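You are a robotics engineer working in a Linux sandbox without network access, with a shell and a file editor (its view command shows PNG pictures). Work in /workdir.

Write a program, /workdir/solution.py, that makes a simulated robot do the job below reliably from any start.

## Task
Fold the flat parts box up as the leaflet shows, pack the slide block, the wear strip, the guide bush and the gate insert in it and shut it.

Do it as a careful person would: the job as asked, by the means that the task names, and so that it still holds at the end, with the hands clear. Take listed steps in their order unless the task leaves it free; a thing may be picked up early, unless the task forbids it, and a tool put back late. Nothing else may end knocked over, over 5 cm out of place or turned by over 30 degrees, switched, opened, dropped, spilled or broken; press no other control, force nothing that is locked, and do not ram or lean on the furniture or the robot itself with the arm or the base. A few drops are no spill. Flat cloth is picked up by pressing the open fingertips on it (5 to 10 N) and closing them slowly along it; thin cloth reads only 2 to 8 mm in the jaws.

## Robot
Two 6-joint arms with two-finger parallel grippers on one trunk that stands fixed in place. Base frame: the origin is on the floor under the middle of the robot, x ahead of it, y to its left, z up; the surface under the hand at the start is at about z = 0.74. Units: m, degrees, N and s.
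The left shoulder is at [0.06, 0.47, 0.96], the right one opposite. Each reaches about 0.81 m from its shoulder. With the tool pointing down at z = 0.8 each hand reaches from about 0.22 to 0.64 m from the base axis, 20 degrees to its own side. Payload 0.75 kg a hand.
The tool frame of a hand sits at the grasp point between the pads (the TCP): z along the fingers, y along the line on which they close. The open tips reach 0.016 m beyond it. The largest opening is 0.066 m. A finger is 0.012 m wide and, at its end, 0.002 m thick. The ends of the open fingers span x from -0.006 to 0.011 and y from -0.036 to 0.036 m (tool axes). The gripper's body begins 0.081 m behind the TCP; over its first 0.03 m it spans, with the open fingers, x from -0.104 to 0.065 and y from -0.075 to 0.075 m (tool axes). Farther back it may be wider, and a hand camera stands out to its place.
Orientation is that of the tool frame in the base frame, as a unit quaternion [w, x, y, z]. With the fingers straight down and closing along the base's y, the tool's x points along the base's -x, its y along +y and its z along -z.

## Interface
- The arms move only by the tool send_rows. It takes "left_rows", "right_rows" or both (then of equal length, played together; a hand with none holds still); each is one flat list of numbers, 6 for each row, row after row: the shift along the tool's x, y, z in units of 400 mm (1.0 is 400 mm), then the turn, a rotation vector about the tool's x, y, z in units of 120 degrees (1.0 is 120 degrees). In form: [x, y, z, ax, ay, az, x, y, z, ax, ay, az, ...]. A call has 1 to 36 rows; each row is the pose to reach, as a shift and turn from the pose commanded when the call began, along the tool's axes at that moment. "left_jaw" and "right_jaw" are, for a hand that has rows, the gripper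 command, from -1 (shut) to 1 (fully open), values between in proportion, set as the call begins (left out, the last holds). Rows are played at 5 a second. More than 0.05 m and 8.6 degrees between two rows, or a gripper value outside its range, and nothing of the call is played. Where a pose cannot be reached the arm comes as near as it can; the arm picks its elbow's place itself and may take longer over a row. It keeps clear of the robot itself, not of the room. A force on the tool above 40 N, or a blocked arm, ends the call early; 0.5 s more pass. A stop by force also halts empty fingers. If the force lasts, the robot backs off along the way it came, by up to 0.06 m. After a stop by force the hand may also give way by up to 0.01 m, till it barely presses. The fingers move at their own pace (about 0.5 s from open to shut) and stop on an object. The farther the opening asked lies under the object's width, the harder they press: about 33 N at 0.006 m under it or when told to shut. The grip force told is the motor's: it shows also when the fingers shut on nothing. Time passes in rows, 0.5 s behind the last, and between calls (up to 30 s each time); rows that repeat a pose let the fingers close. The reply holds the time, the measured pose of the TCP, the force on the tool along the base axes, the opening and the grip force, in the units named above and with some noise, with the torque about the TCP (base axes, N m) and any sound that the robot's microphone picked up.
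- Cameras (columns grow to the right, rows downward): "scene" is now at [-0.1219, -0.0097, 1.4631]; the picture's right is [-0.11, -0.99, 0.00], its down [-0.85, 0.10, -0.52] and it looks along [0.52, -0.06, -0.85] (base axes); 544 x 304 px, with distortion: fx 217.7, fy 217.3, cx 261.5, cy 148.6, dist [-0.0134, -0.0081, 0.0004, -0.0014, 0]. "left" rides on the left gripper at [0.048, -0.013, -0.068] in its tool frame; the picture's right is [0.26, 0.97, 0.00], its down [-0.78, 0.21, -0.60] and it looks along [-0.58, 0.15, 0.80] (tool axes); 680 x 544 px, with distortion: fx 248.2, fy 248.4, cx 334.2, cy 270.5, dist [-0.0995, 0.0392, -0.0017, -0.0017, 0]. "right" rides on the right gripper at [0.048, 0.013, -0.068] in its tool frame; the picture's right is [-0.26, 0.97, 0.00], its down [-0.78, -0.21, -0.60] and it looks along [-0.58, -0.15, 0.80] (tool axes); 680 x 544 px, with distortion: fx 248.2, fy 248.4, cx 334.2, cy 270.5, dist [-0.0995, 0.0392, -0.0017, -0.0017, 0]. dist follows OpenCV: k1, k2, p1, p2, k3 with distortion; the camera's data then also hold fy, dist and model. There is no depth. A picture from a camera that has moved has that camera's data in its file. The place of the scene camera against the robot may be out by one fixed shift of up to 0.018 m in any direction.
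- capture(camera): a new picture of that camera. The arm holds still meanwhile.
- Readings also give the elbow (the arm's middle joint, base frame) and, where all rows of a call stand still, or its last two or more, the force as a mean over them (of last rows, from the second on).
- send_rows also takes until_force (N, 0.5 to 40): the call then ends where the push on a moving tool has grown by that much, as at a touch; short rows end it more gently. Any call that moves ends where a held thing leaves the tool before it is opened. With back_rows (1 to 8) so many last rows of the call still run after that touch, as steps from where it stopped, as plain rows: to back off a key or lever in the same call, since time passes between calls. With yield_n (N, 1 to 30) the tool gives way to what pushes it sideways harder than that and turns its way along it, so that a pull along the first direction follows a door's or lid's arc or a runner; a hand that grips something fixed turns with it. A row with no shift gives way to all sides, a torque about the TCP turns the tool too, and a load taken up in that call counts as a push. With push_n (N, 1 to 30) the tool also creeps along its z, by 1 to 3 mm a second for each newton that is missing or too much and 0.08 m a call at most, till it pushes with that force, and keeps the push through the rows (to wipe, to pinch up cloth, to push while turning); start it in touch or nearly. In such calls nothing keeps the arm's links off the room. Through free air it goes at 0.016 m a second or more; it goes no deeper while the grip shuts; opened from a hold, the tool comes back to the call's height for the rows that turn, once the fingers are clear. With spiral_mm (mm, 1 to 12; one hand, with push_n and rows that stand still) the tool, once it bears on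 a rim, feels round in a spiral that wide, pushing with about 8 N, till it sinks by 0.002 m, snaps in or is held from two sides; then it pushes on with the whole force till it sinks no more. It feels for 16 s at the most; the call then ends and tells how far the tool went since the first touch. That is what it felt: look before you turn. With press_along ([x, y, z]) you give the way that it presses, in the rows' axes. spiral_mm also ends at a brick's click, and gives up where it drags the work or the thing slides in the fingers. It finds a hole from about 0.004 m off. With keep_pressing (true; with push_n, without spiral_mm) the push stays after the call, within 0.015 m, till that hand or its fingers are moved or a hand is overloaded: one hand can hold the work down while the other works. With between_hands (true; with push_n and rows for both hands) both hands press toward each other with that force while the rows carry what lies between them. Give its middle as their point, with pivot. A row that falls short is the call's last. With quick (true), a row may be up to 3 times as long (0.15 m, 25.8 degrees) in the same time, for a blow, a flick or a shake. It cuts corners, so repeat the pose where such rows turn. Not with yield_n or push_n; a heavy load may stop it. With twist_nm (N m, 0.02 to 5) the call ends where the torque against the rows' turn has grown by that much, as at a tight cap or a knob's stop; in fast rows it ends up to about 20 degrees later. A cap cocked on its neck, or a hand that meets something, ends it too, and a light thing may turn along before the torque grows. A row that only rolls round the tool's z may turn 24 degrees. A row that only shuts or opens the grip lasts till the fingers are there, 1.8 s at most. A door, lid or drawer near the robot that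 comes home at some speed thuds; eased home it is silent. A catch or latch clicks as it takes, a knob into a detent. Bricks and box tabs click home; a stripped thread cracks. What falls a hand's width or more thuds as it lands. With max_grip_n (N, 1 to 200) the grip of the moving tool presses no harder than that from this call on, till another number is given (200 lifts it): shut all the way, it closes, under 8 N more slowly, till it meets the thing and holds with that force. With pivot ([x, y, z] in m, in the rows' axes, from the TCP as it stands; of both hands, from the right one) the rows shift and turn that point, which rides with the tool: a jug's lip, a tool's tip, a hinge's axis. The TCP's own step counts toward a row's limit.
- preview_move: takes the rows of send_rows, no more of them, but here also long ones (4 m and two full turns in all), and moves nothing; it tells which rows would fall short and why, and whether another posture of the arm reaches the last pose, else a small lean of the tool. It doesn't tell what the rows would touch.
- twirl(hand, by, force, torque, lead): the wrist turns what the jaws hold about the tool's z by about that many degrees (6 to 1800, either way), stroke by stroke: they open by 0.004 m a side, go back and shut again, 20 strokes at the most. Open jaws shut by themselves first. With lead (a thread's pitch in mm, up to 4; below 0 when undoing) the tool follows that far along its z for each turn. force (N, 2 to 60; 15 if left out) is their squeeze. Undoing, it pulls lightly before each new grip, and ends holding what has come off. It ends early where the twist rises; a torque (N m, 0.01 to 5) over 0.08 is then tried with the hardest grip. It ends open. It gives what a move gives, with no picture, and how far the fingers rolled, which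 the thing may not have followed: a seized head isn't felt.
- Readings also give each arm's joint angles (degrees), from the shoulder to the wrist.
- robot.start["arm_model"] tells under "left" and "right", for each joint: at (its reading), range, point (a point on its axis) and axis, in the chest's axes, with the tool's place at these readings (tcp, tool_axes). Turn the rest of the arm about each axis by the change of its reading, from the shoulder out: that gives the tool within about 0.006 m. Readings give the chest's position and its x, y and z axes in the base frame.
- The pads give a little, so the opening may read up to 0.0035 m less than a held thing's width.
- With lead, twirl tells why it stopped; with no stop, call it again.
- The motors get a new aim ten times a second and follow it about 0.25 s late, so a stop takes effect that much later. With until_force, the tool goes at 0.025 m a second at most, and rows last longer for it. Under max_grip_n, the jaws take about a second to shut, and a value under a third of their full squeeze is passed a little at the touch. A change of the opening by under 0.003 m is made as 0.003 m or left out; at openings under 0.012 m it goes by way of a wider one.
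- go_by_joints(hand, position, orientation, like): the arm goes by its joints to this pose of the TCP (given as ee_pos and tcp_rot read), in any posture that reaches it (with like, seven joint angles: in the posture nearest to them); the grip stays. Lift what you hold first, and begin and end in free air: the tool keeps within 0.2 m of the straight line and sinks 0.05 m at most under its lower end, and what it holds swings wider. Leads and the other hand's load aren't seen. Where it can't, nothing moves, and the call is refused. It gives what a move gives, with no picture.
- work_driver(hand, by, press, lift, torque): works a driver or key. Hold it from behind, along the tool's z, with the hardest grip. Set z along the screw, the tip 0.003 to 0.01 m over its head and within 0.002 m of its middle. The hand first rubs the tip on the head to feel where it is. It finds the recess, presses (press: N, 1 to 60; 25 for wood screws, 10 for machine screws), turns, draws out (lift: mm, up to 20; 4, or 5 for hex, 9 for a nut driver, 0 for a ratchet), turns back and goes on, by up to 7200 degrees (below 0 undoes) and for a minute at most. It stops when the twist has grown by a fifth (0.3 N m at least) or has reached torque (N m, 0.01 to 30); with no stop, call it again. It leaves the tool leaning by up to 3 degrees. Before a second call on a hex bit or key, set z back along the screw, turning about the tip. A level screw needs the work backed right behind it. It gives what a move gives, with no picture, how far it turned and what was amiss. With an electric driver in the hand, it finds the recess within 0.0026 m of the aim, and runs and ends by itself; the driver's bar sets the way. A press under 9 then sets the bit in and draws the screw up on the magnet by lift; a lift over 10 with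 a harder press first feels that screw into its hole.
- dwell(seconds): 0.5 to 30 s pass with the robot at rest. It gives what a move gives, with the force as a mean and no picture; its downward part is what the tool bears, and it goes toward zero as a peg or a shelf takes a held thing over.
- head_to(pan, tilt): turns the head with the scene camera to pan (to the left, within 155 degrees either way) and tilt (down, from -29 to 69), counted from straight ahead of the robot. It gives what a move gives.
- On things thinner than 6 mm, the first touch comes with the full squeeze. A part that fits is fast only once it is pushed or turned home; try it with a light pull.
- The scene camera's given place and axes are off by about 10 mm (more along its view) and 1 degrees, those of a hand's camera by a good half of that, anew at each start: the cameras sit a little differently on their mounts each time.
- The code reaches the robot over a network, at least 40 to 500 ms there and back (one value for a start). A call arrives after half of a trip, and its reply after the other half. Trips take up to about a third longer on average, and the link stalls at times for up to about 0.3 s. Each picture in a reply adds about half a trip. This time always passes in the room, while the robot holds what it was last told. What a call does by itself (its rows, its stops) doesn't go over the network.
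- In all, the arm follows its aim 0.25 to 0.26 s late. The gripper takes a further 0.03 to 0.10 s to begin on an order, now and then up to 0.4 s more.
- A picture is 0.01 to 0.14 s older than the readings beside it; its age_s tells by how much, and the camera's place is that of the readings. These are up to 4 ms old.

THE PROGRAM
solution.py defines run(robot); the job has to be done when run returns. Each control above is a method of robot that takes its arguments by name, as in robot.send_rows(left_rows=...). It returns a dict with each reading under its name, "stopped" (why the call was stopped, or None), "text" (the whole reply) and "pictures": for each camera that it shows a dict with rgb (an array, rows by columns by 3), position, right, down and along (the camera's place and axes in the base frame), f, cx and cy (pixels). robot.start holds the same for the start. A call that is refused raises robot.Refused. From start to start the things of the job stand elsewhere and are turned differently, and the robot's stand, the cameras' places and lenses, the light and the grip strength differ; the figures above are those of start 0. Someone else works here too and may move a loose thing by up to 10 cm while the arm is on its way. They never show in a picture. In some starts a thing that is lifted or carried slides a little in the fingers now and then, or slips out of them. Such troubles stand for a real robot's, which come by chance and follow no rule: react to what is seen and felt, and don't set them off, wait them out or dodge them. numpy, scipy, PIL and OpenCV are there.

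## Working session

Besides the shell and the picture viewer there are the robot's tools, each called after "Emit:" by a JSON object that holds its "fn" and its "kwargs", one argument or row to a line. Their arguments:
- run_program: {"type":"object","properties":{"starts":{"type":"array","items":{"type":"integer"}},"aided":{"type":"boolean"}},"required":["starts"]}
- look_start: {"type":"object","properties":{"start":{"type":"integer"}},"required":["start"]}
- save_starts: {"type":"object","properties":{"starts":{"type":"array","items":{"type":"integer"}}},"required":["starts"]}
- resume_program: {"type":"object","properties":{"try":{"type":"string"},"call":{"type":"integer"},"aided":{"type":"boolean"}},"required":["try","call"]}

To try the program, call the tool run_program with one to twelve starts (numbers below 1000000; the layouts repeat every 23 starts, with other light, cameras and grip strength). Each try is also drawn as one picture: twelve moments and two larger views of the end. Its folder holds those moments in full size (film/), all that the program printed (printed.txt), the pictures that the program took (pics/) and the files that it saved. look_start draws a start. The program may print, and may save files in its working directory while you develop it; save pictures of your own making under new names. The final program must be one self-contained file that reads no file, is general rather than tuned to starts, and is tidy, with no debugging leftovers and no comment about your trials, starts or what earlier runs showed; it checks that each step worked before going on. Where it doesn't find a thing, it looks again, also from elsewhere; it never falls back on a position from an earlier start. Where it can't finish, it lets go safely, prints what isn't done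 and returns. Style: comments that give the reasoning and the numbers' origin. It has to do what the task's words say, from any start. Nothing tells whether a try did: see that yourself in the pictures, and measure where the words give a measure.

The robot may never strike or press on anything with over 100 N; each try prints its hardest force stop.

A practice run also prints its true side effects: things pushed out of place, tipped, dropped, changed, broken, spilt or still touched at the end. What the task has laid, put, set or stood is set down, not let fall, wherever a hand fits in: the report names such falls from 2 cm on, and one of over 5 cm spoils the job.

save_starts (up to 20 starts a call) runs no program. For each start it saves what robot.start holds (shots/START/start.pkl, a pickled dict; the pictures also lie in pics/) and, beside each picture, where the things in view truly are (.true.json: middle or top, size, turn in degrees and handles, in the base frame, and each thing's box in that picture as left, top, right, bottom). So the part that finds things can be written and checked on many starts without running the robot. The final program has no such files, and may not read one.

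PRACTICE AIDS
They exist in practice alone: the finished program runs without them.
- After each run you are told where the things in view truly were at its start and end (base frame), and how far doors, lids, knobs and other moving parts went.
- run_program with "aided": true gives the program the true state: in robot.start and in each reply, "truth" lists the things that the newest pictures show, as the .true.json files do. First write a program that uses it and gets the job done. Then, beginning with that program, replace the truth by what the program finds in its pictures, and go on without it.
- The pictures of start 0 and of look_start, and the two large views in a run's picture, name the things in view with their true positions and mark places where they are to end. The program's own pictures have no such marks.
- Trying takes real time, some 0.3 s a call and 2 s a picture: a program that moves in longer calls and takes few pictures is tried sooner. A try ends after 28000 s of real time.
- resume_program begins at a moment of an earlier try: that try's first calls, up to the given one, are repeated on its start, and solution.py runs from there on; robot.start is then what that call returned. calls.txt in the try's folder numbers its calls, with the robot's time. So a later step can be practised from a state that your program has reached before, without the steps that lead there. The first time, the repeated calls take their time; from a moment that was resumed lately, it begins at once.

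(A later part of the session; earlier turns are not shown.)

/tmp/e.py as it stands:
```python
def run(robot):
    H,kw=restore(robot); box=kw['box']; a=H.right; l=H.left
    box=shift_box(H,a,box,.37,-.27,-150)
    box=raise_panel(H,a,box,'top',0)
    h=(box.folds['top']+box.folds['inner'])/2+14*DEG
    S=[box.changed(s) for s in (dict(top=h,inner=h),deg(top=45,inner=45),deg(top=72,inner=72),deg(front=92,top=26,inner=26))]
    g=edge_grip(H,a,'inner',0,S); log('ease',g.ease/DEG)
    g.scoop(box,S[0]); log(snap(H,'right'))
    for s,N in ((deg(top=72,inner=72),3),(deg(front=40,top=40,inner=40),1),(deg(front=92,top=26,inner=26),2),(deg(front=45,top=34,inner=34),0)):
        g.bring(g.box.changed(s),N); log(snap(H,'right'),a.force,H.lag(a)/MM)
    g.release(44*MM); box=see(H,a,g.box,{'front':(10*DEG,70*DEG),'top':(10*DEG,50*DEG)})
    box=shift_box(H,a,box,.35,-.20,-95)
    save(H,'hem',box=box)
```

```bash
cd /workdir; cat dev/lib.py
```

```text
def deg(**k): return {n.replace('_',' '):v*DEG for n,v in k.items()}
def hover(H,a,box,name,along):
    T=raised(Fork(H,a,box,name,along,13*MM).goal(0,OPEN).T,HOVER)
    if apart(a.aim,T)[0]>.03 or apart(a.aim,T)[1]>.12: H.go(a,T)
def raise_panel(H,a,box,name,along):
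    for i in range(5):
        hover(H,a,box,name,along)
        box=see(H,a,box,{name:(box.folds[name]-6*DEG,(30 if name=='top' else 60)*DEG)} if i else None,slack=28*MM)
        if box.folds[name]+(box.folds['inner'] if name=='top' else 0)>20*DEG: return box
        pump(H,a,box,name,along)
    raise GiveUp(name)
def shift_box(H,a,box,x,y,yaw):
    gs=[]
    for name in ('right side','left side'):
        up=box.changed({name:88*DEG}); there=Box(x,y,yaw*DEG,up.folds)
        g=edge_grip(H,a,name,0,[blend(up,there,k/4) for k in range(5)]); gs.append((g.ease,name,g,up,there))
    _,name,g,up,there=max(gs,key=lambda k:k[0]); log('shift by',name,g.ease/DEG)
    H.go(a,raised(g.tool(up),.08)); box=see(H,a,box); rest=box.folds[name]; up=box.changed({name:88*DEG})
    g.take(up,44*MM); g.bring(Box(x,y,yaw*DEG,up.folds),1,15*MM); g.release(44*MM)
    return see(H,a,g.box.changed({name:rest}))
def pin_pose(l,p):
    to=(l.shoulder-p)*[1,1,0]
    for t in range(20,60,3):
        T=placed(p,leaning(t*DEG,to,np.cross(to,Z)),TIP+X*4*MM*0)
        if l.ease(T)>8*DEG: log('pin lean',t,l.solve(T)/DEG); return T
    raise GiveUp('pin')
def straddle(box,x,y,z,tilt,opening,side=-1):
    R=box.frame[:3,:3]@turn(X*tilt*DEG)@axes(-Z,side*Y)
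    return placed(carry(box.frame,np.array([x,y,z])*MM),R,finger(-side,opening*MM))
def fing(a,box,side=-1):
    return 'B%s A%s w%.1f F%s'%(inbox(box,carry(a.tool,finger(-side,a.width)))[1:],inbox(box,carry(a.tool,finger(side,a.width)))[1:],a.width/MM,a.force)
def tip(phi,top=35):
    tilt=top*np.clip((phi-40)/50,0,1); phi=phi*DEG
    u=np.array([-np.cos(phi),np.sin(phi)]); n=np.array([-np.sin(phi),-np.cos(phi)]); w=np.array([-np.sin(tilt*DEG),np.cos(tilt*DEG)])
    c=np.array([-71.4,1.4])+1.4*n
    return (*(c+56*u-9*w if phi<(90-tilt)*DEG else c+48*u),tilt)
def edge_press(H,l,box,press=15,along=0.,lean=26,opening=46):
    Rb=box.frame[:3,:3]
    R=Rb@leaning(lean*DEG,-X,Y)
    if R[:,0]@Rb[:,0]<0: R=Rb@leaning(lean*DEG,-X,-Y)
    def T(angle): return placed(carry(box.changed({'left side':angle}).panel_poses()['left side'],[-.1407,along,CARD/2]),R)
    a0=box.folds['left side']; log('press ease',l.ease(T(a0))/DEG,l.ease(T(90*DEG))/DEG,l.solve(T(a0))/DEG)
    H.go(l,raised(T(a0),.06)); H.move(l,raised(T(a0),.006),jaw=opening*MM,step=15*MM); H.settle(l); log('  before',H.lag(l)/MM)
    H.play({l:[T(a0),Push(T(a0),-3*Z),Push(T(a0),-4*Z)]+[Push(T(t),-5*Z) for t in np.linspace(a0,89*DEG,4)]+[Push(T(89*DEG),-press*Z)]*2})
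    log('  pressed',H.lag(l)/MM,l.force,snap(H,'left'))
    return box.changed({'left side':89*DEG})
def hold_left(H,l,box,stand,depth=11,squeeze=10,press=10,gy=8,lean=75):
    held=box.changed(deg(left_side=66)); there=Box(stand[0],stand[1],stand[2]*DEG,{**held.folds,'left side':lean*DEG})
    p=np.array([-.1407+depth*MM,gy*MM,CARD/2])
    h=max((Grip(H,l,'left side',p,X,[held,there],(s,)) for s in (1,-1)),key=lambda h:-h.tool(held)[:3,0]@box.frame[:3,1]); log('left ease',h.ease/DEG)
    H.go(l,raised(backed(h.tool(held),.04),.05)); h.take(held,44*MM); h.bring(there,1)
    R=h.tool(there)[:3,:3]; p[0]-=depth*MM/2
    path=[Push(placed(carry(there.changed(deg(left_side=t)).panel_poses()['left side'],p),R,TIP-Z*depth*MM/2),-Z*f) for t,f in zip([lean,lean,lean,80,85,90,90,90],[3,5,press,press,press,press,press,press])]
    H.play({l:path},{l:0},max_grip_n=squeeze)
    log('held',snap(H,'left'),H.lag(l)/MM,l.width/MM,l.force,news(H.reply))
    return there.changed(deg(left_side=90))
def pump_front(H,a,box,shove=6):
    ridge=carry(inverse(box.frame)@box.panel_poses()['inner'],[0,-.1274,0]); reach=-ridge[1]-.0714
    fork=Fork(H,a,box,'front',0,min(OPEN-2.5*MM-reach,20*MM)); span=fork.inset+reach; log('inset %.1f span %.1f'%(fork.inset/MM,span/MM))
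    T=fork.goal(fork.flat,OPEN).T; out=pose(None,fork.out*18*MM)
    H.move(a,out@raised(T,70*MM),out@raised(T,(12+56*np.sin(box.folds['front']))*MM),step=15*MM,jaw=OPEN); H.move(a,raised(T,7*MM)); H.settle(a)
    (fork.play([T,fork.goal(fork.flat,OPEN,9,2),fork.goal(fork.flat,OPEN,18,3)]) and
     fork.prise(span,10,19,[(-1,1,3,5,7.5,10),range(13,38,3)],shove) and fork.lower(37*DEG,10) and fork.prise(span-2*MM,7,15,[range(2,43,4)],shove/2))
    log('   pump stop',H.reply['stopped'],a.force)
    fork.leave()
def hold_ear(H,l,box,press=14,lean=33,s=30):
    name='left back ear'; shut=box.changed(deg(left_side=91))
    p=np.array([-.123,.068+s*MM,CARD/2]); inward=X*np.cos(lean*DEG)+Y*np.sin(lean*DEG)
    h=max((Grip(H,l,name,p,inward,[shut],(k,)) for k in (1,-1)),key=lambda h:-h.tool(shut)[2,0]); log('left ease',h.ease/DEG,l.solve(h.tool(shut))/DEG)
    R=h.tool(shut)[:3,:3]
    def T(t): return placed(carry(box.changed(deg(left_side=t)).panel_poses()[name],p),R)
    t0=box.folds['left side']/DEG
    H.go(l,raised(backed(T(t0),.04),.04)); h.take(box,26*MM,T(t0))
    H.play({l:[Push(T(t),-Z*f) for t,f in zip(np.r_[t0,np.linspace(t0,91,4),91,91],[3,5,7,9,11,press,press])]})
    log('held',snap(H,'left'),H.lag(l)/MM,l.width/MM,l.force,news(H.reply))
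    return shut
def hold_ear(H,l,box,press=18,lean=33,s=34):
    name='left back ear'; shut=box.changed(deg(left_side=93))
    p=np.array([-.123,.068+s*MM,CARD/2]); inward=X*np.cos(lean*DEG)+Y*np.sin(lean*DEG)
    h=max((Grip(H,l,name,p,inward,[shut],(k,)) for k in (1,-1)),key=lambda h:-h.tool(shut)[2,0]); log('left ease',h.ease/DEG,l.solve(h.tool(shut))/DEG)
    H.go(l,raised(backed(h.tool(box),.03),.05)); h.take(box,26*MM)
    h.bring(shut,6); H.play({l:[Push(h.tool(shut),-Z*f) for f in (12,press,press)]})
    log('held',snap(H,'left'),H.lag(l)/MM,l.width/MM,l.force,news(H.reply))
    return shut
def pump_front(H,a,box,shove=5):
    ridge=carry(inverse(box.frame)@box.panel_poses()['inner'],[0,-.1274,0]); reach=-ridge[1]-.0714
    fork=Fork(H,a,box,'front',0,min(OPEN-2.5*MM-reach,20*MM)); span=fork.inset+reach; log('inset %.1f span %.1f'%(fork.inset/MM,span/MM))
    T=fork.goal(fork.flat,OPEN).T; out=pose(None,fork.out*18*MM)
    H.move(a,out@raised(T,70*MM),out@raised(T,(12+56*np.sin(box.folds['front']))*MM),step=15*MM,jaw=OPEN); H.move(a,raised(T,7*MM)); H.settle(a)
    fork.play([T,fork.goal(fork.flat,OPEN,6,2)]+[fork.goal(t*DEG,OPEN,10) for t in (0,7,14,21,28)]); tips(fork,'tilt')
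    for w in (54,42,32):
        fork.play([fork.goal(28*DEG,w*MM,10)],w*MM)
    tips(fork,'over')
    fork.play([fork.goal(t*DEG,32*MM,8,2) for t in (22,16,11,11)]); tips(fork,'flat')
    fork.play([fork.goal(t*DEG,32*MM,8) for t in (20,28)])
    for w in (48,66): fork.play([fork.goal(28*DEG,w*MM,10)],w*MM)
    fork.play([fork.goal(t*DEG,OPEN,10) for t in (21,14,7,0)]+[fork.goal(fork.flat,OPEN,18,3)]); tips(fork,'back')
    (fork.prise(span,10,19,[(-1,1,3,5,7.5,10),range(13,38,3)],shove) and fork.lower(37*DEG,10) and fork.prise(span-2*MM,7,15,[range(2,43,4)],shove/2))
    log('   pump stop',H.reply['stopped'],a.force)
    fork.leave()
def take_ear(H,l,box,lean=36,s=34):
    name='left back ear'; shut=box.changed(deg(left_side=93))
    p=np.array([-.123,.068+s*MM,CARD/2]); inward=X*np.cos(lean*DEG)+Y*np.sin(lean*DEG)
    h=max((Grip(H,l,name,p,inward,[shut],(k,)) for k in (1,-1)),key=lambda h:-h.tool(shut)[2,0]); log('left ease',h.ease/DEG,l.solve(h.tool(shut))/DEG)
    H.go(l,raised(backed(h.tool(box),.03),.05)); h.take(box,26*MM)
    h.bring(box.changed(deg(left_side=80)),10)
    return h
def tip(phi,top=35,deep=6):
    tilt=top*np.clip((phi-40)/45,0,1); phi=phi*DEG
    u=np.array([-np.cos(phi),np.sin(phi)]); n=np.array([-np.sin(phi),-np.cos(phi)]); w=np.array([-np.sin(tilt*DEG),np.cos(tilt*DEG)])
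    c=np.array([-71.4,1.4])+1.4*n
    return (*(c+55*u-deep*w if phi<(90-tilt)*DEG else c+(55-deep)*u),tilt)
def roll(H,box,x=-35):
    a,l=H.right,H.left
    H.go(a,raised(straddle(box,x,-128,0,0,66),.13))
    h=take_ear(H,l,box)
    box=see(H,a,h.box)
    Yb=box.frame[:3,1]
    f0=box.folds['front']/DEG; p=tip(f0)
    T=straddle(box,x,p[0]-6,p[1],0,66)
    H.move(a,raised(T,.07),raised(T,.02),step=20*MM); H.move(a,T); H.settle(a); log(fing(a,box))
    def st(*a_,jaw=None,f=0,d=0,**o):
        ok=H.play({a:[Push(straddle(box,x,*w),Yb*f-Z*d) for w in a_]},None if jaw is None else {a:jaw*MM},**o); log(snap(H,'right'),fing(a,box),H.lag(l)/MM,news(H.reply)); assert ok
    st(*[(*tip(ph,32),66) for ph in np.arange(f0,47,4)],f=1)
    shut=h.box.changed(deg(left_side=93)); h.bring(shut,10); H.play({l:[Push(h.tool(shut),-Z*18)]*2})
    st(*[(*tip(ph,32),66) for ph in np.arange(50,87,4)],f=2)
    y,z,t=tip(86,32)
    save(H,'upright',box=box)
    st(*[(y,z,t,w) for w in (40,34)],jaw=34,f=2,max_grip_n=6)
    assert a.width<.04
    y,z,_=tip(81)
    st(*[(y,z-3*k/6,t-(t-15)*k/6,34) for k in range(1,7)],f=1)
    st(*[(y,z-3-3*k/6,15-15*k/6,34) for k in range(1,7)],f=1)
    st(*[(y+3,z,0,24) for z in (38,33,28)],jaw=24,f=1,max_grip_n=15)
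    st(*[(-74,z,0,15) for z in (25,22,18)],jaw=15,f=1)
    save(H,'hook',box=box)
    st(*[(-72.8,15,0,10)]*5,jaw=0,max_grip_n=15)
    st(*[(-72.8,15,0,10)]*5,jaw=0,max_grip_n=200)
    save(H,'squeezed',box=box)
def ear(H,a,box,name,press,deepest=160,back=92):
    side=PANELS[name][0]; up=box.changed({side:90*DEG}); deep=up.changed({name:deepest*DEG})
    g=ear_grip(H,a,name,[up,blend(up,deep,.5),deep]); log(name,'ease',g.ease/DEG)
    H.go(a,raised(g.tool(up),.07)); box=see(H,a,box); 
    rest=box.folds[side]; up=box.changed({side:90*DEG})
    T=g.tool(up); T[:3,3]+=(carry(g.tool(box),TIP)-carry(T,TIP))*[1,1,0]/2
    g.take(up,44*MM,T)
    g.bend(deepest*DEG,press); log(snap(H,'right'),a.force,H.lag(a)/MM)
    g.bend(back*DEG,press); g.release(30*MM)
    return see(H,a,g.box.changed({side:rest,name:back*DEG}),{name:((back-25)*DEG,(back+15)*DEG)})
def press_over(H,a,box,name,along=0,steps=((145,6),(160,12),(170,18),(170,25))):
    point,axis=crease_line(name); out=PANELS[name][1]
    p=point+np.abs(axis)*along+out*(panel_length(name)-14*MM)
    S=[box.changed({name:t*DEG}) for t in (88,122)]
    g=Grip(H,a,name,p,-out,S); H.go(a,raised(g.tool(S[0]),.07)); box=see(H,a,box); S=[box.changed({name:t*DEG}) for t in (88,122)]
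    g.take(S[0],44*MM); g.bring(S[1],3)
    side=-1 if g.seat[2,1]>0 else 1     # the finger on the outer face
    def goal(t,tilt,w,f):
        R=g.tool(box.changed({name:(90+tilt)*DEG}))[:3,:3]; at=finger(side,w)
        return Push(placed(carry(box.changed({name:t*DEG}).panel_poses()[name],p-Z*CARD/2),R,at),-Z*f,at)
    H.play({a:[goal(t,32,2.8*MM,4) for t in (126,130)]+[goal(134,32,w*MM,5) for w in (14,14)]},{a:14*MM}); log('open',snap(H,'right'),a.force,news(H.reply))
    H.play({a:[goal(134,t,22*MM,5) for t in (26,20,14,8)]},{a:22*MM}); log('upright',snap(H,'right'),a.force)
    t0=134
    for t,f in steps:
        H.play({a:[goal(u,8,22*MM,f) for u in np.linspace(t0,t,4)[1:]]}); t0=t; log(t,f,snap(H,'right'),a.force,H.lag(a,finger(side,22*MM))/MM,news(H.reply))
    H.play({a:[goal(u,0,22*MM,0) for u in np.linspace(t0,95,7)]}); H.move(a,raised(a.aim,.07),step=20*MM)
    return see(H,a,box,{name:(60*DEG,100*DEG)})
def press_over(H,a,box,name,along=0,steps=((150,16),(158,22),(165,28),(170,33))):
    point,axis=crease_line(name); out=PANELS[name][1]
    p=point+np.abs(axis)*along+out*(panel_length(name)-13*MM)
    S=[box.changed({name:t*DEG}) for t in (88,136)]
    g=Grip(H,a,name,p,-out,S); H.go(a,raised(g.tool(S[0]),.07)); box=see(H,a,box); S=[box.changed({name:t*DEG}) for t in (88,136)]
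    g.take(S[0],44*MM); g.bring(S[1],3); log('136',snap(H,'right'),a.force,H.lag(a)/MM)
    side=-1 if g.seat[2,1]>0 else 1     # the finger on the outer face
    def goal(t,tilt,w,f):
        R=g.tool(box.changed({name:(90+tilt)*DEG}))[:3,:3]; at=finger(side,w)
        return Push(placed(carry(box.changed({name:t*DEG}).panel_poses()[name],p-Z*CARD/2),R,at),-Z*f,at)
    H.play({a:[goal(t,46,2.8*MM,f) for t,f in ((140,6),(144,10),(146,12))]}); log('146',snap(H,'right'),a.force)
    H.play({a:[goal(148,46,13*MM,12)]*2},{a:13*MM}); log('open',snap(H,'right'),a.force,news(H.reply))
    t0=148
    for t,f in steps:
        H.play({a:[goal(u,40,13*MM,f) for u in np.linspace(t0,t,3)[1:]]}); t0=t; log(t,f,snap(H,'right'),a.force,a.width,H.lag(a,finger(side,13*MM))/MM,news(H.reply))
    H.play({a:[goal(u,min(40,u-90),13*MM,0) for u in np.linspace(155,92,9)]}); H.move(a,raised(a.aim,.07),step=20*MM)
    return see(H,a,box,{name:(60*DEG,100*DEG)})
def balls(T,w):
    B=[(0,y,-100,26) for y in (-50,-25,0,25,50)]+[(-50,0,-110,30),(-78,0,-110,30),(45,0,-88,25)]+[(0,0,z,40) for z in (-140,-180,-220)]
    B+=[(x,s*(w/2+d),z,d) for s in (1,-1) for x,z,d in ((3,10,4),(2,-5,8),(0,-25,13),(0,-50,18),(0,-70,20))]
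    B=np.array(B)*MM; return carry(T,B[:,:3]),B[:,3]
def gap(T,w,U,v):
    (p,a),(q,b)=balls(T,w),balls(U,v); return (np.linalg.norm(p[:,None]-q,axis=2)-a[:,None]-b).min()/MM
def rimgap(T,w,box,names):
    P=box.panel_poses(); q=np.vstack([carry(P[n],RIMS[n][0]) for n in names]); p,a=balls(T,w)
    return (np.linalg.norm(p[:,None]-q,axis=2)-a[:,None]).min()/MM
def ridge_pose(box,x,y,z,lean,s=1):
    R=box.frame[:3,:3]@leaning(lean*DEG,-X,s*X)
    return placed(carry(box.frame,np.array([x,y,z])*MM),R,finger(-s,4*MM))
def straddle(box,x,y,z,tilt,opening,lean=0,side=-1):
    R=box.frame[:3,:3]@turn(X*tilt*DEG)@turn(Y*lean*DEG)@axes(-Z,side*Y)
    return placed(carry(box.frame,np.array([x,y,z])*MM),R,finger(-side,opening*MM))
def roll(H,box,x=28):
    a,l=H.right,H.left
    H.go(a,raised(straddle(box,x,-128,0,0,66),.13))
    h=take_ear(H,l,box)
    box=see(H,a,h.box)
    Yb=box.frame[:3,1]
    f0=box.folds['front']/DEG; p=tip(f0)
    T=straddle(box,x,p[0]-6,p[1],0,66)
    H.move(a,raised(T,.07),raised(T,.02),step=20*MM); H.move(a,T); H.settle(a); log(fing(a,box))
    def st(*a_,jaw=None,f=0,d=0,**o):
        ok=H.play({a:[Push(straddle(box,x,*w),Yb*f-Z*d) for w in a_]},None if jaw is None else {a:jaw*MM},**o); log(snap(H,'right'),fing(a,box),H.lag(l)/MM,news(H.reply)); assert ok
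    st(*[(*tip(ph,32),66) for ph in np.arange(f0,47,4)],f=1)
    shut=h.box.changed(deg(left_side=93)); h.bring(shut,10); H.play({l:[Push(h.tool(shut),-Z*18)]*2})
    st(*[(*tip(ph,32),66) for ph in np.arange(50,91,4)],f=3)
    y,z,t=tip(90,32)
    save(H,'upright',box=box)
    for w in (55,44,34): H.play({a:[Push(straddle(box,x,y,z,t,w),Yb*3)]},{a:w*MM},max_grip_n=200)
    log(snap(H,'right'),fing(a,box))
    y,z,_=tip(86)
    st(*[(y,z-4*k/8,32-4*k,34,3.3*k) for k in range(1,9)],f=1)
    st(*[(y+2,z,0,w,27) for z,w in ((42,30),(38,27),(34,25),(30,24))],jaw=20,f=1,max_grip_n=10)
    st(*[(-74,z,0,w,27) for z,w in ((26,22),(22,20),(18,18),(17,16))],jaw=12,f=1,max_grip_n=15)
    st(*[(-72.8,17,0,10,27)]*4,jaw=0,max_grip_n=25)
    save(H,'squeezed',box=box)
    H.play({l:[Push(h.tool(shut),-Z*f) for f in (12,6,0)]}); h.release(26*MM)
    save(H,'free',box=box)
    return box
def press_ridge(H,box,x=-68):
    a,l=H.right,H.left
    y=inbox(box,carry(a.tool,finger(1,a.width)))[1]+5.5; log('ridge y',y)
    T=ridge_pose(box,x,y,55,36,-1)
    H.go(l,raised(backed(T,.02),.04)); H.move(l,raised(T,.008),jaw=0); H.settle(l); log(snap(H,'left'),H.lag(l)/MM)
    for f,g in ((8,25),(16,12),(22,8),(26,8)):
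        H.play({l:[Push(raised(T,-f*.1*MM),-Z*f)]*3}); H.set_jaws(a,0,max_grip_n=g); log(f,snap(H,'left'),l.force,H.lag(l)/MM,a.width,news(H.reply))
def press_ridge(H,box,x=-68):
    a,l=H.right,H.left
    y=inbox(box,carry(a.tool,finger(1,a.width)))[1]+5.5; log('ridge y',y)
    T=ridge_pose(box,x,y,55,36,-1)
    H.move(l,raised(backed(T,.05),.03),jaw=0,step=25*MM); H.move(l,raised(T,.008),jaw=0); H.settle(l); log(snap(H,'left'),H.lag(l)/MM)
    save(H,'above',box=box)
    for f,g in ((6,25),(12,12),(17,8),(22,8)):
        H.play({l:[Push(raised(T,-f*.1*MM),-Z*f)]*3}); H.set_jaws(a,0,max_grip_n=g); log(f,snap(H,'left'),l.force,H.lag(l)/MM,a.width,news(H.reply))
def raise_panel(H,a,box,name,along):
    for i in range(5):
        hover(H,a,box,name,along)
        box=see(H,a,box,{name:(box.folds[name]-6*DEG,60*DEG)} if i else None,slack=28*MM)
        if box.folds[name]>20*DEG: return box
        box=pump(H,a,box,name,along); log('   reckoned',bstr(box)[:24])
    raise GiveUp(name)
def crease(H,a,box,name,along,stages):
    box=raise_panel(H,a,box,name,along)
    held=box.changed({name:box.folds[name]+27*DEG})
    g=edge_grip(H,a,name,along,[held]+[held.changed({name:t*DEG}) for t in (90,136)]); log(name,'ease',g.ease/DEG)
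    g.scoop(box,held); g.bend(90*DEG,2); g.bend(136*DEG); log(snap(H,'right'),a.force); g.bend(78*DEG,1)
    g.take_higher(9*MM); g.bend(136*DEG); log(snap(H,'right'),a.force,a.width); PICS[0]=True; g.flatten(stages); PICS[0]=False
    hover(H,a,g.box,name,along)
    return see(H,a,g.box.changed({name:85*DEG}),{name:(60*DEG,115*DEG)},slack=32*MM)

def pack_one(H,box,name,part):
    l=H.left; t=best_transfer(l,name,part,box); log(name,'ease %.0f room %.0f w %.0f lean %.0f'%(t.ease/DEG,t.room/MM,t.width/MM,np.degrees(np.arccos(-t.pick[2,2]))),'camera up',t.pick[2,0]>0)
    H.go(l,raised(t.path[0],.02)); H.move(l,raised(t.pick,.025),jaw=min(t.width+24*MM,OPEN),max_grip_n=200); H.settle(l); H.move(l,t.pick); H.settle(l)
    H.set_jaws(l,0); log('  width %.1f'%(l.width/MM),H.lag(l)/MM,l.force)
    H.move(l,t.path[0]); ok=H.play({l:t.path}); H.settle(l); log('  carried %.1f'%(l.width/MM),ok,H.lag(l)/MM,l.force,snap(H,'left'))
    H.move(l,raised(t.place,.008),step=8*MM); H.settle(l); H.move(l,raised(t.place,-.002),step=3*MM); log('  down',H.lag(l)/MM,l.force)
    H.set_jaws(l,t.width+8*MM); H.move(l,raised(t.place,.07),step=15*MM); snap(H,'left')
    log('  ',[(x['name'],inbox(box,np.array(x['centre'])+[OFF[0],OFF[1],0]),x['tilt']) for x in H.robot.truth['truth'] if x['name'] in PARTS])
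def lid_state(box,back,lid): return box.changed(deg(back=back,lid=lid))
def corner(box,back,lid,delta,w,side,off=0,inset=20,f=0):
    P=lid_state(box,back,lid).panel_poses()['lid']
    R=box.frame[:3,:3]@turn(X*(back+lid-90-delta)*DEG)@axes(-Z,side*Y); at=finger(side,w*MM)
    return Push(placed(carry(P,np.array([0,253.2-inset,-off])*MM),R,at),P[:3,2]*f,at)
def lift_lid(H,box):
    a=H.right
    S=[lid_state(box,*s) for s in ((0,0),(30,22),(57,43))]
    g=edge_grip(H,a,'flap',0,S); log('flap ease',g.ease/DEG)
    H.go(a,raised(g.tool(box),.07)); box=see(H,a,box)
    g.take(box,44*MM); g.bring(lid_state(box,30,22),0,15*MM); g.bring(lid_state(box,57,43),0,15*MM); log(snap(H,'right'),H.lag(a)/MM)
    g.bring(lid_state(box,27,19),0,15*MM); g.release(44*MM)
    return g.box
def lpath(box,keys,w,side,f=0,**k):
    o=[]
    for p,q in zip(keys,keys[1:]):
        n=int(abs(q[0]+q[1]-p[0]-p[1])/3.5+abs(q[2]-p[2])/8)+1
        o+=[corner(box,*(np.array(p)+(np.array(q)-p)*(i+1)/n),w,side,f=f,**k) for i in range(n)]
    return o
def lift_lid(H,box):
    a=H.right
    S=[lid_state(box,*s) for s in ((0,0),(40,9),(84,14))]
    g=edge_grip(H,a,'flap',0,S); log('flap ease',g.ease/DEG)
    H.go(a,raised(backed(g.tool(box),.03),.05)); box=see(H,a,box)
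    g.take(box,44*MM); g.bring(lid_state(box,40,9),0,15*MM); g.bring(lid_state(box,84,14),0,15*MM); log(snap(H,'right'),H.lag(a)/MM)
    g.bring(lid_state(box,38,0),0,15*MM); g.release(44*MM)
    return g.box
def pinch(box,back,lid,flap,side,a=32,b=24):
    P=box.changed(deg(back=back,lid=lid,flap=flap)).panel_poses()
    p=carry(P['lid'],np.array([0,253.2-a,0])*MM); q=carry(P['flap'],np.array([0,253.2+b,0])*MM)
    y=unit(p-q); w=np.linalg.norm(p-q); R=axes(np.cross(y,box.frame[:3,0]),side*y)
    return Push(placed(p,R,finger(side,w)),(0,0,0),finger(side,w)),w
```

```bash
cd /workdir; cat dev/dbg.py dev/e.py dev/x.sh dev/last.sh dev/load.py dev/layouts.py dev/mont.py; for r in 068 067 066 065 064 063 061; do echo "=== $r"; sed -n '/^def run(/,$p' runs/${r}_start0/solution.py | cut -c1-260 | head -60; done 2>/dev/null | head -220
```

```text
import pickle, time, json
np.set_printoptions(precision=1,suppress=True,linewidth=200)
LOG=open('log.txt','w')
def log(*a): print(*a,file=LOG); LOG.flush()
SHORT={'right side':'RS','left side':'LS','back wall':'BW','front wall':'FW','wall top':'WT','inner wall':'IW','right back ear':'RBE','left back ear':'LBE','right front ear':'RFE','left front ear':'LFE','lid':'LID','lid flap':'FLAP','right lid wing':'RW','left lid wing':'LW'}
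TRUE={'right side':'right side','left side':'left side','back wall':'back','front wall':'front','wall top':'top','inner wall':'inner','right back ear':'right back ear','left back ear':'left back ear','right front ear':'right front ear','left front ear':'left front ear','lid':'lid','lid flap':'flap','right lid wing':'right wing','left lid wing':'left wing'}
def tstr(r):
    o=[]
    for t in r.get('truth') or []:
        n=t['name'].replace('flat parts box','').strip()
        if n=='': o.insert(0,'[%.0f %.0f %.0f y%d t%s]'%(*(np.array(t['centre'])*1000),t['yaw'],t['tilt']))
        elif 'now' in t and abs(t['now'])>1.5: o.append('%s=%d'%(SHORT[n],round(t['now'])))
    return ' '.join(o)
def true_box(r,old=None):
    T={t['name'].replace('flat parts box','').strip():t for t in r.get('truth') or []}
    if '' not in T: return old
    t=T['']; yaw=t['yaw']*DEG
    f=dict(old.folds) if old else {}
    f.update({TRUE[n]:t['now']*DEG for n,t in T.items() if n in TRUE})
    return Box(T['']['centre'][0],T['']['centre'][1],yaw,f)
class Count:
    def __init__(s,r,n=0): s.r=r; s.n=n; s.start=r.start; s.Refused=r.Refused; s.truth=r.start
    def __getattr__(s,k):
        f=getattr(s.r,k)
        def g(**kw):
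            r=f(**kw); s.n+=1
            if r.get('truth'): s.truth=r
            for x in r.get('text','').split('\n'):
                if any(k in x.lower() for k in ('click','sound','heard','thud','crack')): log('   SOUND',s.n,x[:200])
            return r
        return g
def save(H,name,quiet=False,**kw):
    pickle.dump(dict(n=H.robot.n,arms=[{**vars(a),'goal':vars(a.goal)} for a in H.arms],kw={k:(('box',dict(x=v.x,y=v.y,yaw=v.yaw,folds=v.folds)) if isinstance(v,Box) else v) for k,v in kw.items()}),open(name+'.ck','wb')); log('  ck',H.robot.n) if quiet else log('CHECKPOINT',name,H.robot.n,'t=%.0f'%H.reply['time'])
def restore(robot):
    import base64
    d=pickle.loads(base64.b64decode(CK)); H=Hands.__new__(Hands); H.robot=Count(robot,d['n']); H.left,H.right=H.arms=Arm('left'),Arm('right'); H.reply=robot.start
    for a,v in zip(H.arms,d['arms']): vars(a).update(v); a.goal=Push(**v['goal']) if v.get('goal') else Push(a.aim)
    return H,{k:(Box(**v[1]) if isinstance(v,tuple) and v[0]=='box' else v) for k,v in d['kw'].items()}
def snap(H,*cams):
    for c in cams or ('scene',): H.robot.capture(camera=c)
    return tstr(H.robot.truth)
def inbox(box,p): return carry(inverse(box.frame),p)/MM

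def bstr(b): return '[%.1f %.1f y%.1f] '%(b.x/MM,b.y/MM,b.yaw/DEG)+' '.join('%s=%d'%(SHORT[k],round(b.folds[n]/DEG)) for k,n in TRUE.items() if abs(b.folds[n])>1.5*DEG)
NV=[0]
def keep(H,v,box=None):
    NV[0]+=1; pickle.dump(dict(rgb=v.rgb,focal=v.focal,centre=v.centre,dist=v.dist,camera=v.camera,truth=H.robot.truth.get('truth'),box=box and dict(x=box.x,y=box.y,yaw=box.yaw,folds=box.folds)),open('view%03d.pkl'%H.robot.n,'wb'))
def overview(H,a,box,at=(0,.05,0),height=.2):
    target=carry(box.frame,at); best=None
    for roll in np.radians(np.arange(0,360,30)):
        R=axes(-Z,heading(roll)); T=placed(target-R@turn(-Y*22*DEG)@Z*(height+.084),R,a.mount[:3,3])
        if a.ease(T)>.1 and body_corners(T)[:,0].min()>DECK_EDGE:
            c=np.abs(a.solve(T)-a.joints).max()
            if best is None or c<best[0]: best=(c,T)
    H.go(a,best[1]); H.set_jaws(a,OPEN,max_grip_n=200); return H.look(a)
def cheat(H,a,box,**k):
    v=overview(H,a,box,**k); keep(H,v,box); t=true_box(H.robot.truth,box)
    off=getattr(cheat,'off',None)
    b=box.changed(t.folds) if off is None or t is box else t.changed(shift=off)
    b=refine([v],b,[n for n in CREASES if abs(b.folds[n])>2*DEG],reaches=(12,8,5,3,2))
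    if off is None: cheat.off=(b.x-t.x,b.y-t.y,0)
    log('  seen',bstr(b),'fit %.2f'%b.fit,'| true',tstr(H.robot.truth)); return b

PICS=[False]
def tips(f,what):
    a=f.arm; o=[]
    for sd in (-f.side,f.side):
        p=carry(a.tool,finger(sd,a.width))-f.pin; o.append('(%.1f %.1f)'%((p@f.out-f.inset)/MM,(p[2]+CARD)/MM))
    log('     ',what,'A',o[0],'B',o[1],'w %.1f g %.1f'%(a.width/MM,f.hands.reply[a.name+'_grasp_force']),a.force,(snap(f.hands,a.name),f.hands.robot.n) if PICS[0] else '')
OFF=[-.006,.001,0]
def see(H,a,box,unsure=None,slack=20*MM):
    H.set_jaws(a,OPEN,max_grip_n=200); v=H.look(a); keep(H,v,box)
    b=follow([v],box,unsure,slack)
    log('seen',bstr(b),'fit %.2f'%b.fit,'| true',tstr(H.robot.truth))
    t=true_box(H.robot.truth,box)
    if b.fit<.75 or any(abs(t.folds[n]-b.folds[n])>8*DEG for n in CREASES):
        b=refine([v],t.changed(shift=OFF),[n for n in CREASES if abs(t.folds[n])>2*DEG],reaches=(12,8,5,3,2)); log('  CHEAT',bstr(b),'fit %.2f'%b.fit)
    save(H,'%03d'%H.robot.n,box=b,quiet=True)
    return b
def news(r): return ' / '.join(x for x in r['text'].split('\n') if x and not x.startswith(('left_','right_','time:','chest ','head pan','left joints allow','right joints allow')))[:500]
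def run(robot):
    H,kw=restore(robot); box=kw['box']; a=H.right; l=H.left; side=kw['side']; Yb=box.frame[:3,1]
    def pn(back,lid,f,F):
        p,w=pinch(box,back,lid,f,side,b=26); p.force=Yb*F; return p,w
    for b,f,F in ((89,65,.3),(87,78,.7),(85,90,1.1),(84,102,1.5)):
        p,w=pn(b,146-b,f,F); H.play({a:[p]*2},{a:w}); log(f,snap(H,'right'),H.lag(a)/MM,a.width,H.reply['right_grasp_force'])
    H.play({a:[pn(84,u,102,1.5)[0] for u in (65,68,71,73)]}); log(snap(H,'right'),H.lag(a)/MM,inbox(box,carry(a.tool,finger(-side,a.width))))
    for t in (79,84):
        H.play({a:[pn(84,u,102,1.5)[0] for u in (t-4,t-2,t)]}); log(t,snap(H,'right'),H.lag(a)/MM,a.force,inbox(box,carry(a.tool,finger(-side,a.width))))
    last=(85,83,46)
    for k in ((87,83,70),(88,85,95),(89,93,92)):
        H.play({a:lpath(box,[last,k],w/MM,side,1,inset=32)}); last=k; log(k,snap(H,'right'),H.lag(a)/MM,a.force)
    H.play({a:[corner(box,*last,w/MM,side,f=f,inset=32) for f in (4,6,6)]}); log(snap(H,'right'),H.lag(a)/MM,a.force)
    H.move(a,raised(a.aim,.03),step=4*MM); H.move(a,raised(a.aim,.1)); log(snap(H,'right')); H.robot.dwell(seconds=20); log(snap(H,'right'))
    save(H,'shut',box=box)
#!/bin/bash
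cd /workdir; cat dev/lib.py dev/e.py > /tmp/exp.py; dev/build.sh /tmp/exp.py $1
#!/bin/bash
d=$(ls -d /workdir/runs/* | tail -1); echo $d; cat $d/log.txt; tail -5 $d/printed.txt
import glob,pickle,sys,json,time
for f in sorted(glob.glob('/workdir/src/[a-y]_*.py')): exec(open(f).read())
np.set_printoptions(precision=1,suppress=True,linewidth=200)
from PIL import Image
def pic(f):
    c=json.load(open(f+'.json')); c['rgb']=np.array(Image.open(f+'.png').convert('RGB')); return c
def things(s):
    T={}
    for c in ['scene','right','left']:
        for t in json.load(open(f'/workdir/shots/{s}/pics/000_{c}.true.json'))['things']: T.setdefault(t['name'],t)
    return T
def draw(v,o,sc=1):
    im=cv2.resize(v.rgb,None,fx=sc,fy=sc,interpolation=cv2.INTER_CUBIC).copy()
    for u,f,d in zip(o.pixels,o.found,o.offset): cv2.circle(im,tuple(int(round(k)) for k in (u+.5)*sc-.5),1,(0,200,0) if f and abs(d)<1 else (255,0,0),-1)
    return im
import json,numpy as np
LAY=[]
for s in range(23):
    d=json.load(open(f'/workdir/shots/{s}/pics/000_scene.true.json')); L=d if isinstance(d,list) else d.get('things',d)
    LAY.append({t['name']:t for t in L})
def rect(t):
    a=np.radians(t['yaw']); R=np.array([[np.cos(a),-np.sin(a)],[np.sin(a),np.cos(a)]]); w,h=np.array(t['size'][:2])/2
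    return np.array([[w,h],[-w,h],[-w,-h],[w,-h]])@R.T+t['centre'][:2]
import sys
from PIL import Image, ImageDraw
# mont.py out cols scale rot files...
out,cols,sc,rot=sys.argv[1],int(sys.argv[2]),float(sys.argv[3]),int(sys.argv[4])
ims=[]
for f in sys.argv[5:]:
    im=Image.open(f).convert('RGB')
    if rot and 'scene' not in f and 'film' not in f: im=im.rotate(rot)
    im=im.resize((int(im.width*sc),int(im.height*sc)),Image.LANCZOS)
    ImageDraw.Draw(im).text((3,3),f.split('/')[-1],fill=(255,0,0))
    ims.append(im)
w=max(i.width for i in ims);h=max(i.height for i in ims)
W=Image.new('RGB',(w*cols,h*((len(ims)+cols-1)//cols)))
for k,i in enumerate(ims): W.paste(i,((k%cols)*w,(k//cols)*h))
W.save(out)
=== 068
def run(robot):
    H,kw=restore(robot); box=kw['box']; a=H.right; l=H.left
    name='flap'; held=box.changed({name:box.folds[name]+27*DEG})
    g=edge_grip(H,a,name,0,[held]+[held.changed({name:t*DEG}) for t in (90,102)])
    g.scoop(box,held); g.bend(90*DEG,2); g.bend(102*DEG); log(snap(H,'right')); g.bend(60*DEG,1); g.release(44*MM)
    box=see(H,a,g.box,{name:(40*DEG,75*DEG)})
    box=ear(H,a,box,'right back ear',6,deepest=165)
    box=shift_box(H,a,box,.33,-.11,-158)
    H.go(a,PARK['right'])
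    for n in PARTS:
        pack_one(H,box,n,pose(turn(Z*160*DEG),np.array(TP[n])+[OFF[0],OFF[1],0]))
    H.go(l,PARK['left'])
    save(H,'packed',box=box)
    box=lift_lid(H,box); snap(H,'right'); t=true_box(H.robot.truth,box); box=box.changed({n:t.folds[n] for n in ('back','lid')}); log(tstr(H.robot.truth))
    save(H,'lifted',box=box)
    keys=[(box.folds['back']/DEG,box.folds['lid']/DEG,15),(75,12,30),(89,28,50),(90,55,93)]; k=dict(inset=32,off=2)
    side=max((1,-1),key=lambda s:path_ease(a,[p.T for p in lpath(box,keys+[(90,80,45),(90,90,90)],0,s,**k)]))
    T=corner(box,*keys[0],0,side,off=14,inset=32).T
    H.go(a,raised(backed(T,.06),.05)); H.move(a,backed(T,.055),jaw=0); H.settle(a); H.move(a,T); log(snap(H,'right'))
    for i in range(3):
        H.play({a:lpath(box,keys[i:i+2],0,side,**k)}); log(keys[i+1],snap(H,'right'),H.lag(a)/MM,a.force)
    for w in (15,30,45,58): H.play({a:[corner(box,*keys[-1],w,side,inset=32)]},{a:w*MM})
    H.play({a:[corner(box,90,55,d,58,side,inset=32) for d in (87,80,73,68)]}); H.settle(a,finger(side,58*MM)); log('open',snap(H,'right'),H.lag(a)/MM)
    save(H,'corner',box=box,side=side)
    for f in (65,80,92,104):
        p,w=pinch(box,90,55,f,side); H.play({a:[p]*2},{a:w}); log(f,snap(H,'right'),H.lag(a)/MM,a.width,H.reply['right_grasp_force'])
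    for t in (65,73,79):
        H.play({a:[pinch(box,90,u,104,side)[0] for u in (t-6,t-3,t)]}); log(t,snap(H,'right'),H.lag(a)/MM,a.force)
    last=(90,79,48)
    for k in ((90,80,70),(90,83,95),(90,91,92)):
        H.play({a:lpath(box,[last,k],w/MM,side,1,inset=32)}); last=k; log(k,snap(H,'right'),H.lag(a)/MM,a.force)
    H.play({a:[corner(box,*last,w/MM,side,f=f,inset=32) for f in (4,6,6)]}); log(snap(H,'right'),H.lag(a)/MM,a.force)
    H.move(a,raised(a.aim,.03),step=4*MM); H.move(a,raised(a.aim,.1)); log(snap(H,'right')); H.robot.dwell(seconds=20); log(snap(H,'right'))
    save(H,'shut',box=box)


CK='gASVRw4AAAAAAAB9lCiMAW6UTVsCjARhcm1zlF2UKH2UKIwEbmFtZZSMBGxlZnSUjARzaWRllEsBjAhzaG91bGRlcpSMFm51bXB5Ll9jb3JlLm11bHRpYXJyYXmUjAxfcmVjb25zdHJ1Y3SUk5SMBW51bXB5lIwHbmRhcnJheZSTlEsAhZRDAWKUh5RSlChLAUsDhZRoDIwFZHR5cGWUk5SMAmY4lImIh5RSlChLA4wBPJROTk5K/////0r/////
=== 067
def run(robot):
    H,kw=restore(robot); box=kw['box']; a=H.right; l=H.left; side=kw['side']; last=(89,51,45)
    H.play({a:[corner(box,*last,24,side,f=1)]*6},{a:0},max_grip_n=3); log('sq',snap(H,'right','scene'),H.lag(a)/MM,a.width,H.reply['right_grasp_force'])
    for k in ((90,62,45),(90,72,45),(90,80,45),(90,82,70),(90,84,95),(90,91,92)):
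        H.play({a:lpath(box,[last,k],a.width/MM,side,2)},{a:a.width+.003} if k[2]==70 else None); last=k; log(k,snap(H,'right'),H.lag(a)/MM,a.force,a.width,H.reply['right_grasp_force'])
    for t,f in ((92,8),(94,12),(96,18)):
        H.play({a:[corner(box,90,t,92,a.width/MM,side,f=f)]*3}); log(snap(H,'right'),H.lag(a)/MM,a.force,[(x['name'][15:],x['now']) for x in H.robot.truth['truth'] if x['name'].endswith(('lid','flap','back wall'))])
    H.play({a:[corner(box,90,t,92,a.width/MM,side,f=f) for t,f in ((94,12),(92,6),(90,0))]})
    H.move(a,raised(a.aim,.03),step=2*MM); H.move(a,raised(a.aim,.1)); log(snap(H,'right'))


CK='gASVNw4AAAAAAAB9lCiMAW6UTQUDjARhcm1zlF2UKH2UKIwEbmFtZZSMBGxlZnSUjARzaWRllEsBjAhzaG91bGRlcpSMFm51bXB5Ll9jb3JlLm11bHRpYXJyYXmUjAxfcmVjb25zdHJ1Y3SUk5SMBW51bXB5lIwHbmRhcnJheZSTlEsAhZRDAWKUh5RSlChLAUsDhZRoDIwFZHR5cGWUk5SMAmY4lImIh5RSlChLA4wBPJROTk5K/////0r/////
=== 066
def run(robot):
    H,kw=restore(robot); box=kw['box']; a=H.right; l=H.left
    box=lift_lid(H,box)
    box=see(H,a,box,{'back':(10*DEG,40*DEG),'lid':(5*DEG,35*DEG)})
    save(H,'lifted',box=box)
    b0,l0=box.folds['back']/DEG,box.folds['lid']/DEG
    keys=[(b0,l0,8),(55,35,25),(80,45,38),(89,51,45)]
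    def path(keys,w,side,f=0):
        o=[]
        for p,q in zip(keys,keys[1:]):
            n=int(abs(q[0]+q[1]-p[0]-p[1])/3.5+abs(q[2]-p[2])/8)+1
            o+=[corner(box,*(np.array(p)+(np.array(q)-p)*(k+1)/n),w,side,f=f) for k in range(n)]
        return o
    side=max((1,-1),key=lambda s:path_ease(a,[p.T for p in path(keys+[(90,80,45),(90,90,90)],66,s)])); log('side',side,path_ease(a,[p.T for p in path(keys+[(90,80,45),(90,90,90)],66,side)])/DEG)
    T=corner(box,*keys[0],66,side,off=9).T
    H.go(a,raised(backed(T,.05),.05)); H.move(a,backed(T,.04),jaw=OPEN); H.settle(a); H.move(a,T); log(snap(H,'right'))
    for k in range(3):
        H.play({a:path(keys[k:k+2],66,side,1)}); log(keys[k+1],snap(H,'right'),H.lag(a)/MM,a.force)
    for w in (54,42,32): H.play({a:[corner(box,*keys[-1],w,side,f=1)]},{a:w*MM})
    log('32',snap(H,'right','scene'),H.lag(a)/MM,a.width)
    save(H,'corner',box=box,side=side)
    H.play({a:[corner(box,*keys[-1],26,side,f=1)]*2},{a:25*MM}); log('25',snap(H,'right'),H.lag(a)/MM,a.width,H.reply['right_grasp_force'])
    w=a.width/MM; last=keys[-1]
    for k in ((90,62,45),(90,72,45),(90,80,45),(90,82,70),(90,84,95),(90,91,92)):
        H.play({a:path([last,k],w,side,2)}); last=k; log(k,snap(H,'right'),H.lag(a)/MM,a.force)
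    H.play({a:[corner(box,*last,w,side,f=f) for f in (5,8,8)]}); log(snap(H,'right'),H.lag(a)/MM,a.force)
    H.move(a,raised(a.aim,.03),step=4*MM); H.move(a,raised(a.aim,.1)); log(snap(H,'right')); H.robot.dwell(seconds=5); log(snap(H,'right'))
    save(H,'shut',box=box)


CK='gASVzw0AAAAAAAB9lCiMAW6UTeYCjARhcm1zlF2UKH2UKIwEbmFtZZSMBGxlZnSUjARzaWRllEsBjAhzaG91bGRlcpSMFm51bXB5Ll9jb3JlLm11bHRpYXJyYXmUjAxfcmVjb25zdHJ1Y3SUk5SMBW51bXB5lIwHbmRhcnJheZSTlEsAhZRDAWKUh5RSlChLAUsDhZRoDIwFZHR5cGWUk5SMAmY4lImIh5RSlChLA4wBPJROTk5K/////0r/////
=== 065
def run(robot):
    H,kw=restore(robot); box=kw['box']; a=H.right; l=H.left
    box=ear(H,a,box,'right back ear',6,deepest=165)
    box=shift_box(H,a,box,.33,-.10,-158)
    H.go(a,PARK['right'])
    for n in PARTS:
        pack_one(H,box,n,pose(turn(Z*160*DEG),np.array(TP[n])+[OFF[0],OFF[1],0]))
    H.go(l,PARK['left'])
    save(H,'packed',box=box)


CK='gASVRw4AAAAAAAB9lCiMAW6UTXgCjARhcm1zlF2UKH2UKIwEbmFtZZSMBGxlZnSUjARzaWRllEsBjAhzaG91bGRlcpSMFm51bXB5Ll9jb3JlLm11bHRpYXJyYXmUjAxfcmVjb25zdHJ1Y3SUk5SMBW51bXB5lIwHbmRhcnJheZSTlEsAhZRDAWKUh5RSlChLAUsDhZRoDIwFZHR5cGWUk5SMAmY4lImIh5RSlChLA4wBPJROTk5K/////0r/////
=== 064
def run(robot):
    H,kw=restore(robot); box=kw['box']; a=H.right; l=H.left
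    box=shift_box(H,a,box,.32,-.31,-66)
    box=crease(H,a,box,'left wing',.2,PRESS_FLAT)
    save(H,'lwing',box=box)
    box=ear(H,a,box,'right back ear',6)
    box=shift_box(H,a,box,.33,-.14,-156)
    box=crease(H,a,box,'flap',0,PRESS_FLAT)
    save(H,'flap',box=box)


CK='gASV3Q0AAAAAAAB9lCiMAW6UTeIBjARhcm1zlF2UKH2UKIwEbmFtZZSMBGxlZnSUjARzaWRllEsBjAhzaG91bGRlcpSMFm51bXB5Ll9jb3JlLm11bHRpYXJyYXmUjAxfcmVjb25zdHJ1Y3SUk5SMBW51bXB5lIwHbmRhcnJheZSTlEsAhZRDAWKUh5RSlChLAUsDhZRoDIwFZHR5cGWUk5SMAmY4lImIh5RSlChLA4wBPJROTk5K/////0r/////
=== 063
def run(robot):
    H,kw=restore(robot); box=kw['box']; a=H.right; l=H.left
    for k in (l,a): log(np.abs(k.told[:3,:3].T@k.told[:3,:3]-np.eye(3)).max()); k.told=k.order_for(k.goal)
    H.play({l:[Push(l.aim,-Z*f) for f in (18,10,3)]}); H.move(l,backed(l.aim,.02),raised(backed(l.aim,.08),.04),step=20*MM); H.go(l,PARK['left'])
    H.set_jaws(a,22*MM,max_grip_n=200); H.move(a,raised(a.aim,.06),raised(a.aim,.12),step=15*MM)
    box=see(H,a,box.changed(deg(front=90,top=84,inner=96,left_side=89,right_side=89,left_front_ear=90,right_front_ear=90)))
    box=ear(H,a,box,'right back ear',3)
    box=shift_box(H,a,box,.35,-.29,-64)
    save(H,'s1',box=box)
    for name in ('right wing','left wing'):
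        box=crease(H,a,box,name,.2,PRESS_FLAT)
        save(H,name[0]+'wing',box=box)


CK='gASVBw4AAAAAAAB9lCiMAW6UTY0BjARhcm1zlF2UKH2UKIwEbmFtZZSMBGxlZnSUjARzaWRllEsBjAhzaG91bGRlcpSMFm51bXB5Ll9jb3JlLm11bHRpYXJyYXmUjAxfcmVjb25zdHJ1Y3SUk5SMBW51bXB5lIwHbmRhcnJheZSTlEsAhZRDAWKUh5RSlChLAUsDhZRoDIwFZHR5cGWUk5SMAmY4lImIh5RSlChLA4wBPJROTk5K/////0r/////
=== 061
def run(robot):
    H,kw=restore(robot); box=kw['box']; a=H.right; l=H.left
    T=raised(l.aim,.003)
    def pr(f,dz=0):
        H.play({l:[Push(raised(T,-(dz)*MM),-Z*f)]*3}); log(f,snap(H,'left'),l.force,H.lag(l)/MM,a.width,H.reply['right_grasp_force'],news(H.reply))
    H.set_jaws(a,0,max_grip_n=20); pr(24,2); pr(16); pr(10); pr(18,1); pr(26,2)
    H.set_jaws(a,0,max_grip_n=200); pr(26,2)
    H.set_jaws(a,0,max_grip_n=3); pr(26,2)
    H.set_jaws(a,12.2*MM,max_grip_n=200); pr(26,2)
    H.set_jaws(a,0,max_grip_n=200); pr(26,2)
    save(H,'pressed',box=box)


CK='gASVBw4AAAAAAAB9lCiMAW6UTXYBjARhcm1zlF2UKH2UKIwEbmFtZZSMBGxlZnSUjARzaWRllEsBjAhzaG91bGRlcpSMFm51bXB5Ll9jb3JlLm11bHRpYXJyYXmUjAxfcmVjb25zdHJ1Y3SUk5SMBW51bXB5lIwHbmRhcnJheZSTlEsAhZRDAWKUh5RSlChLAUsDhZRoDIwFZHR5cGWUk5SMAmY4lImIh5RSlChLA4wBPJROTk5K/////0r/////
```

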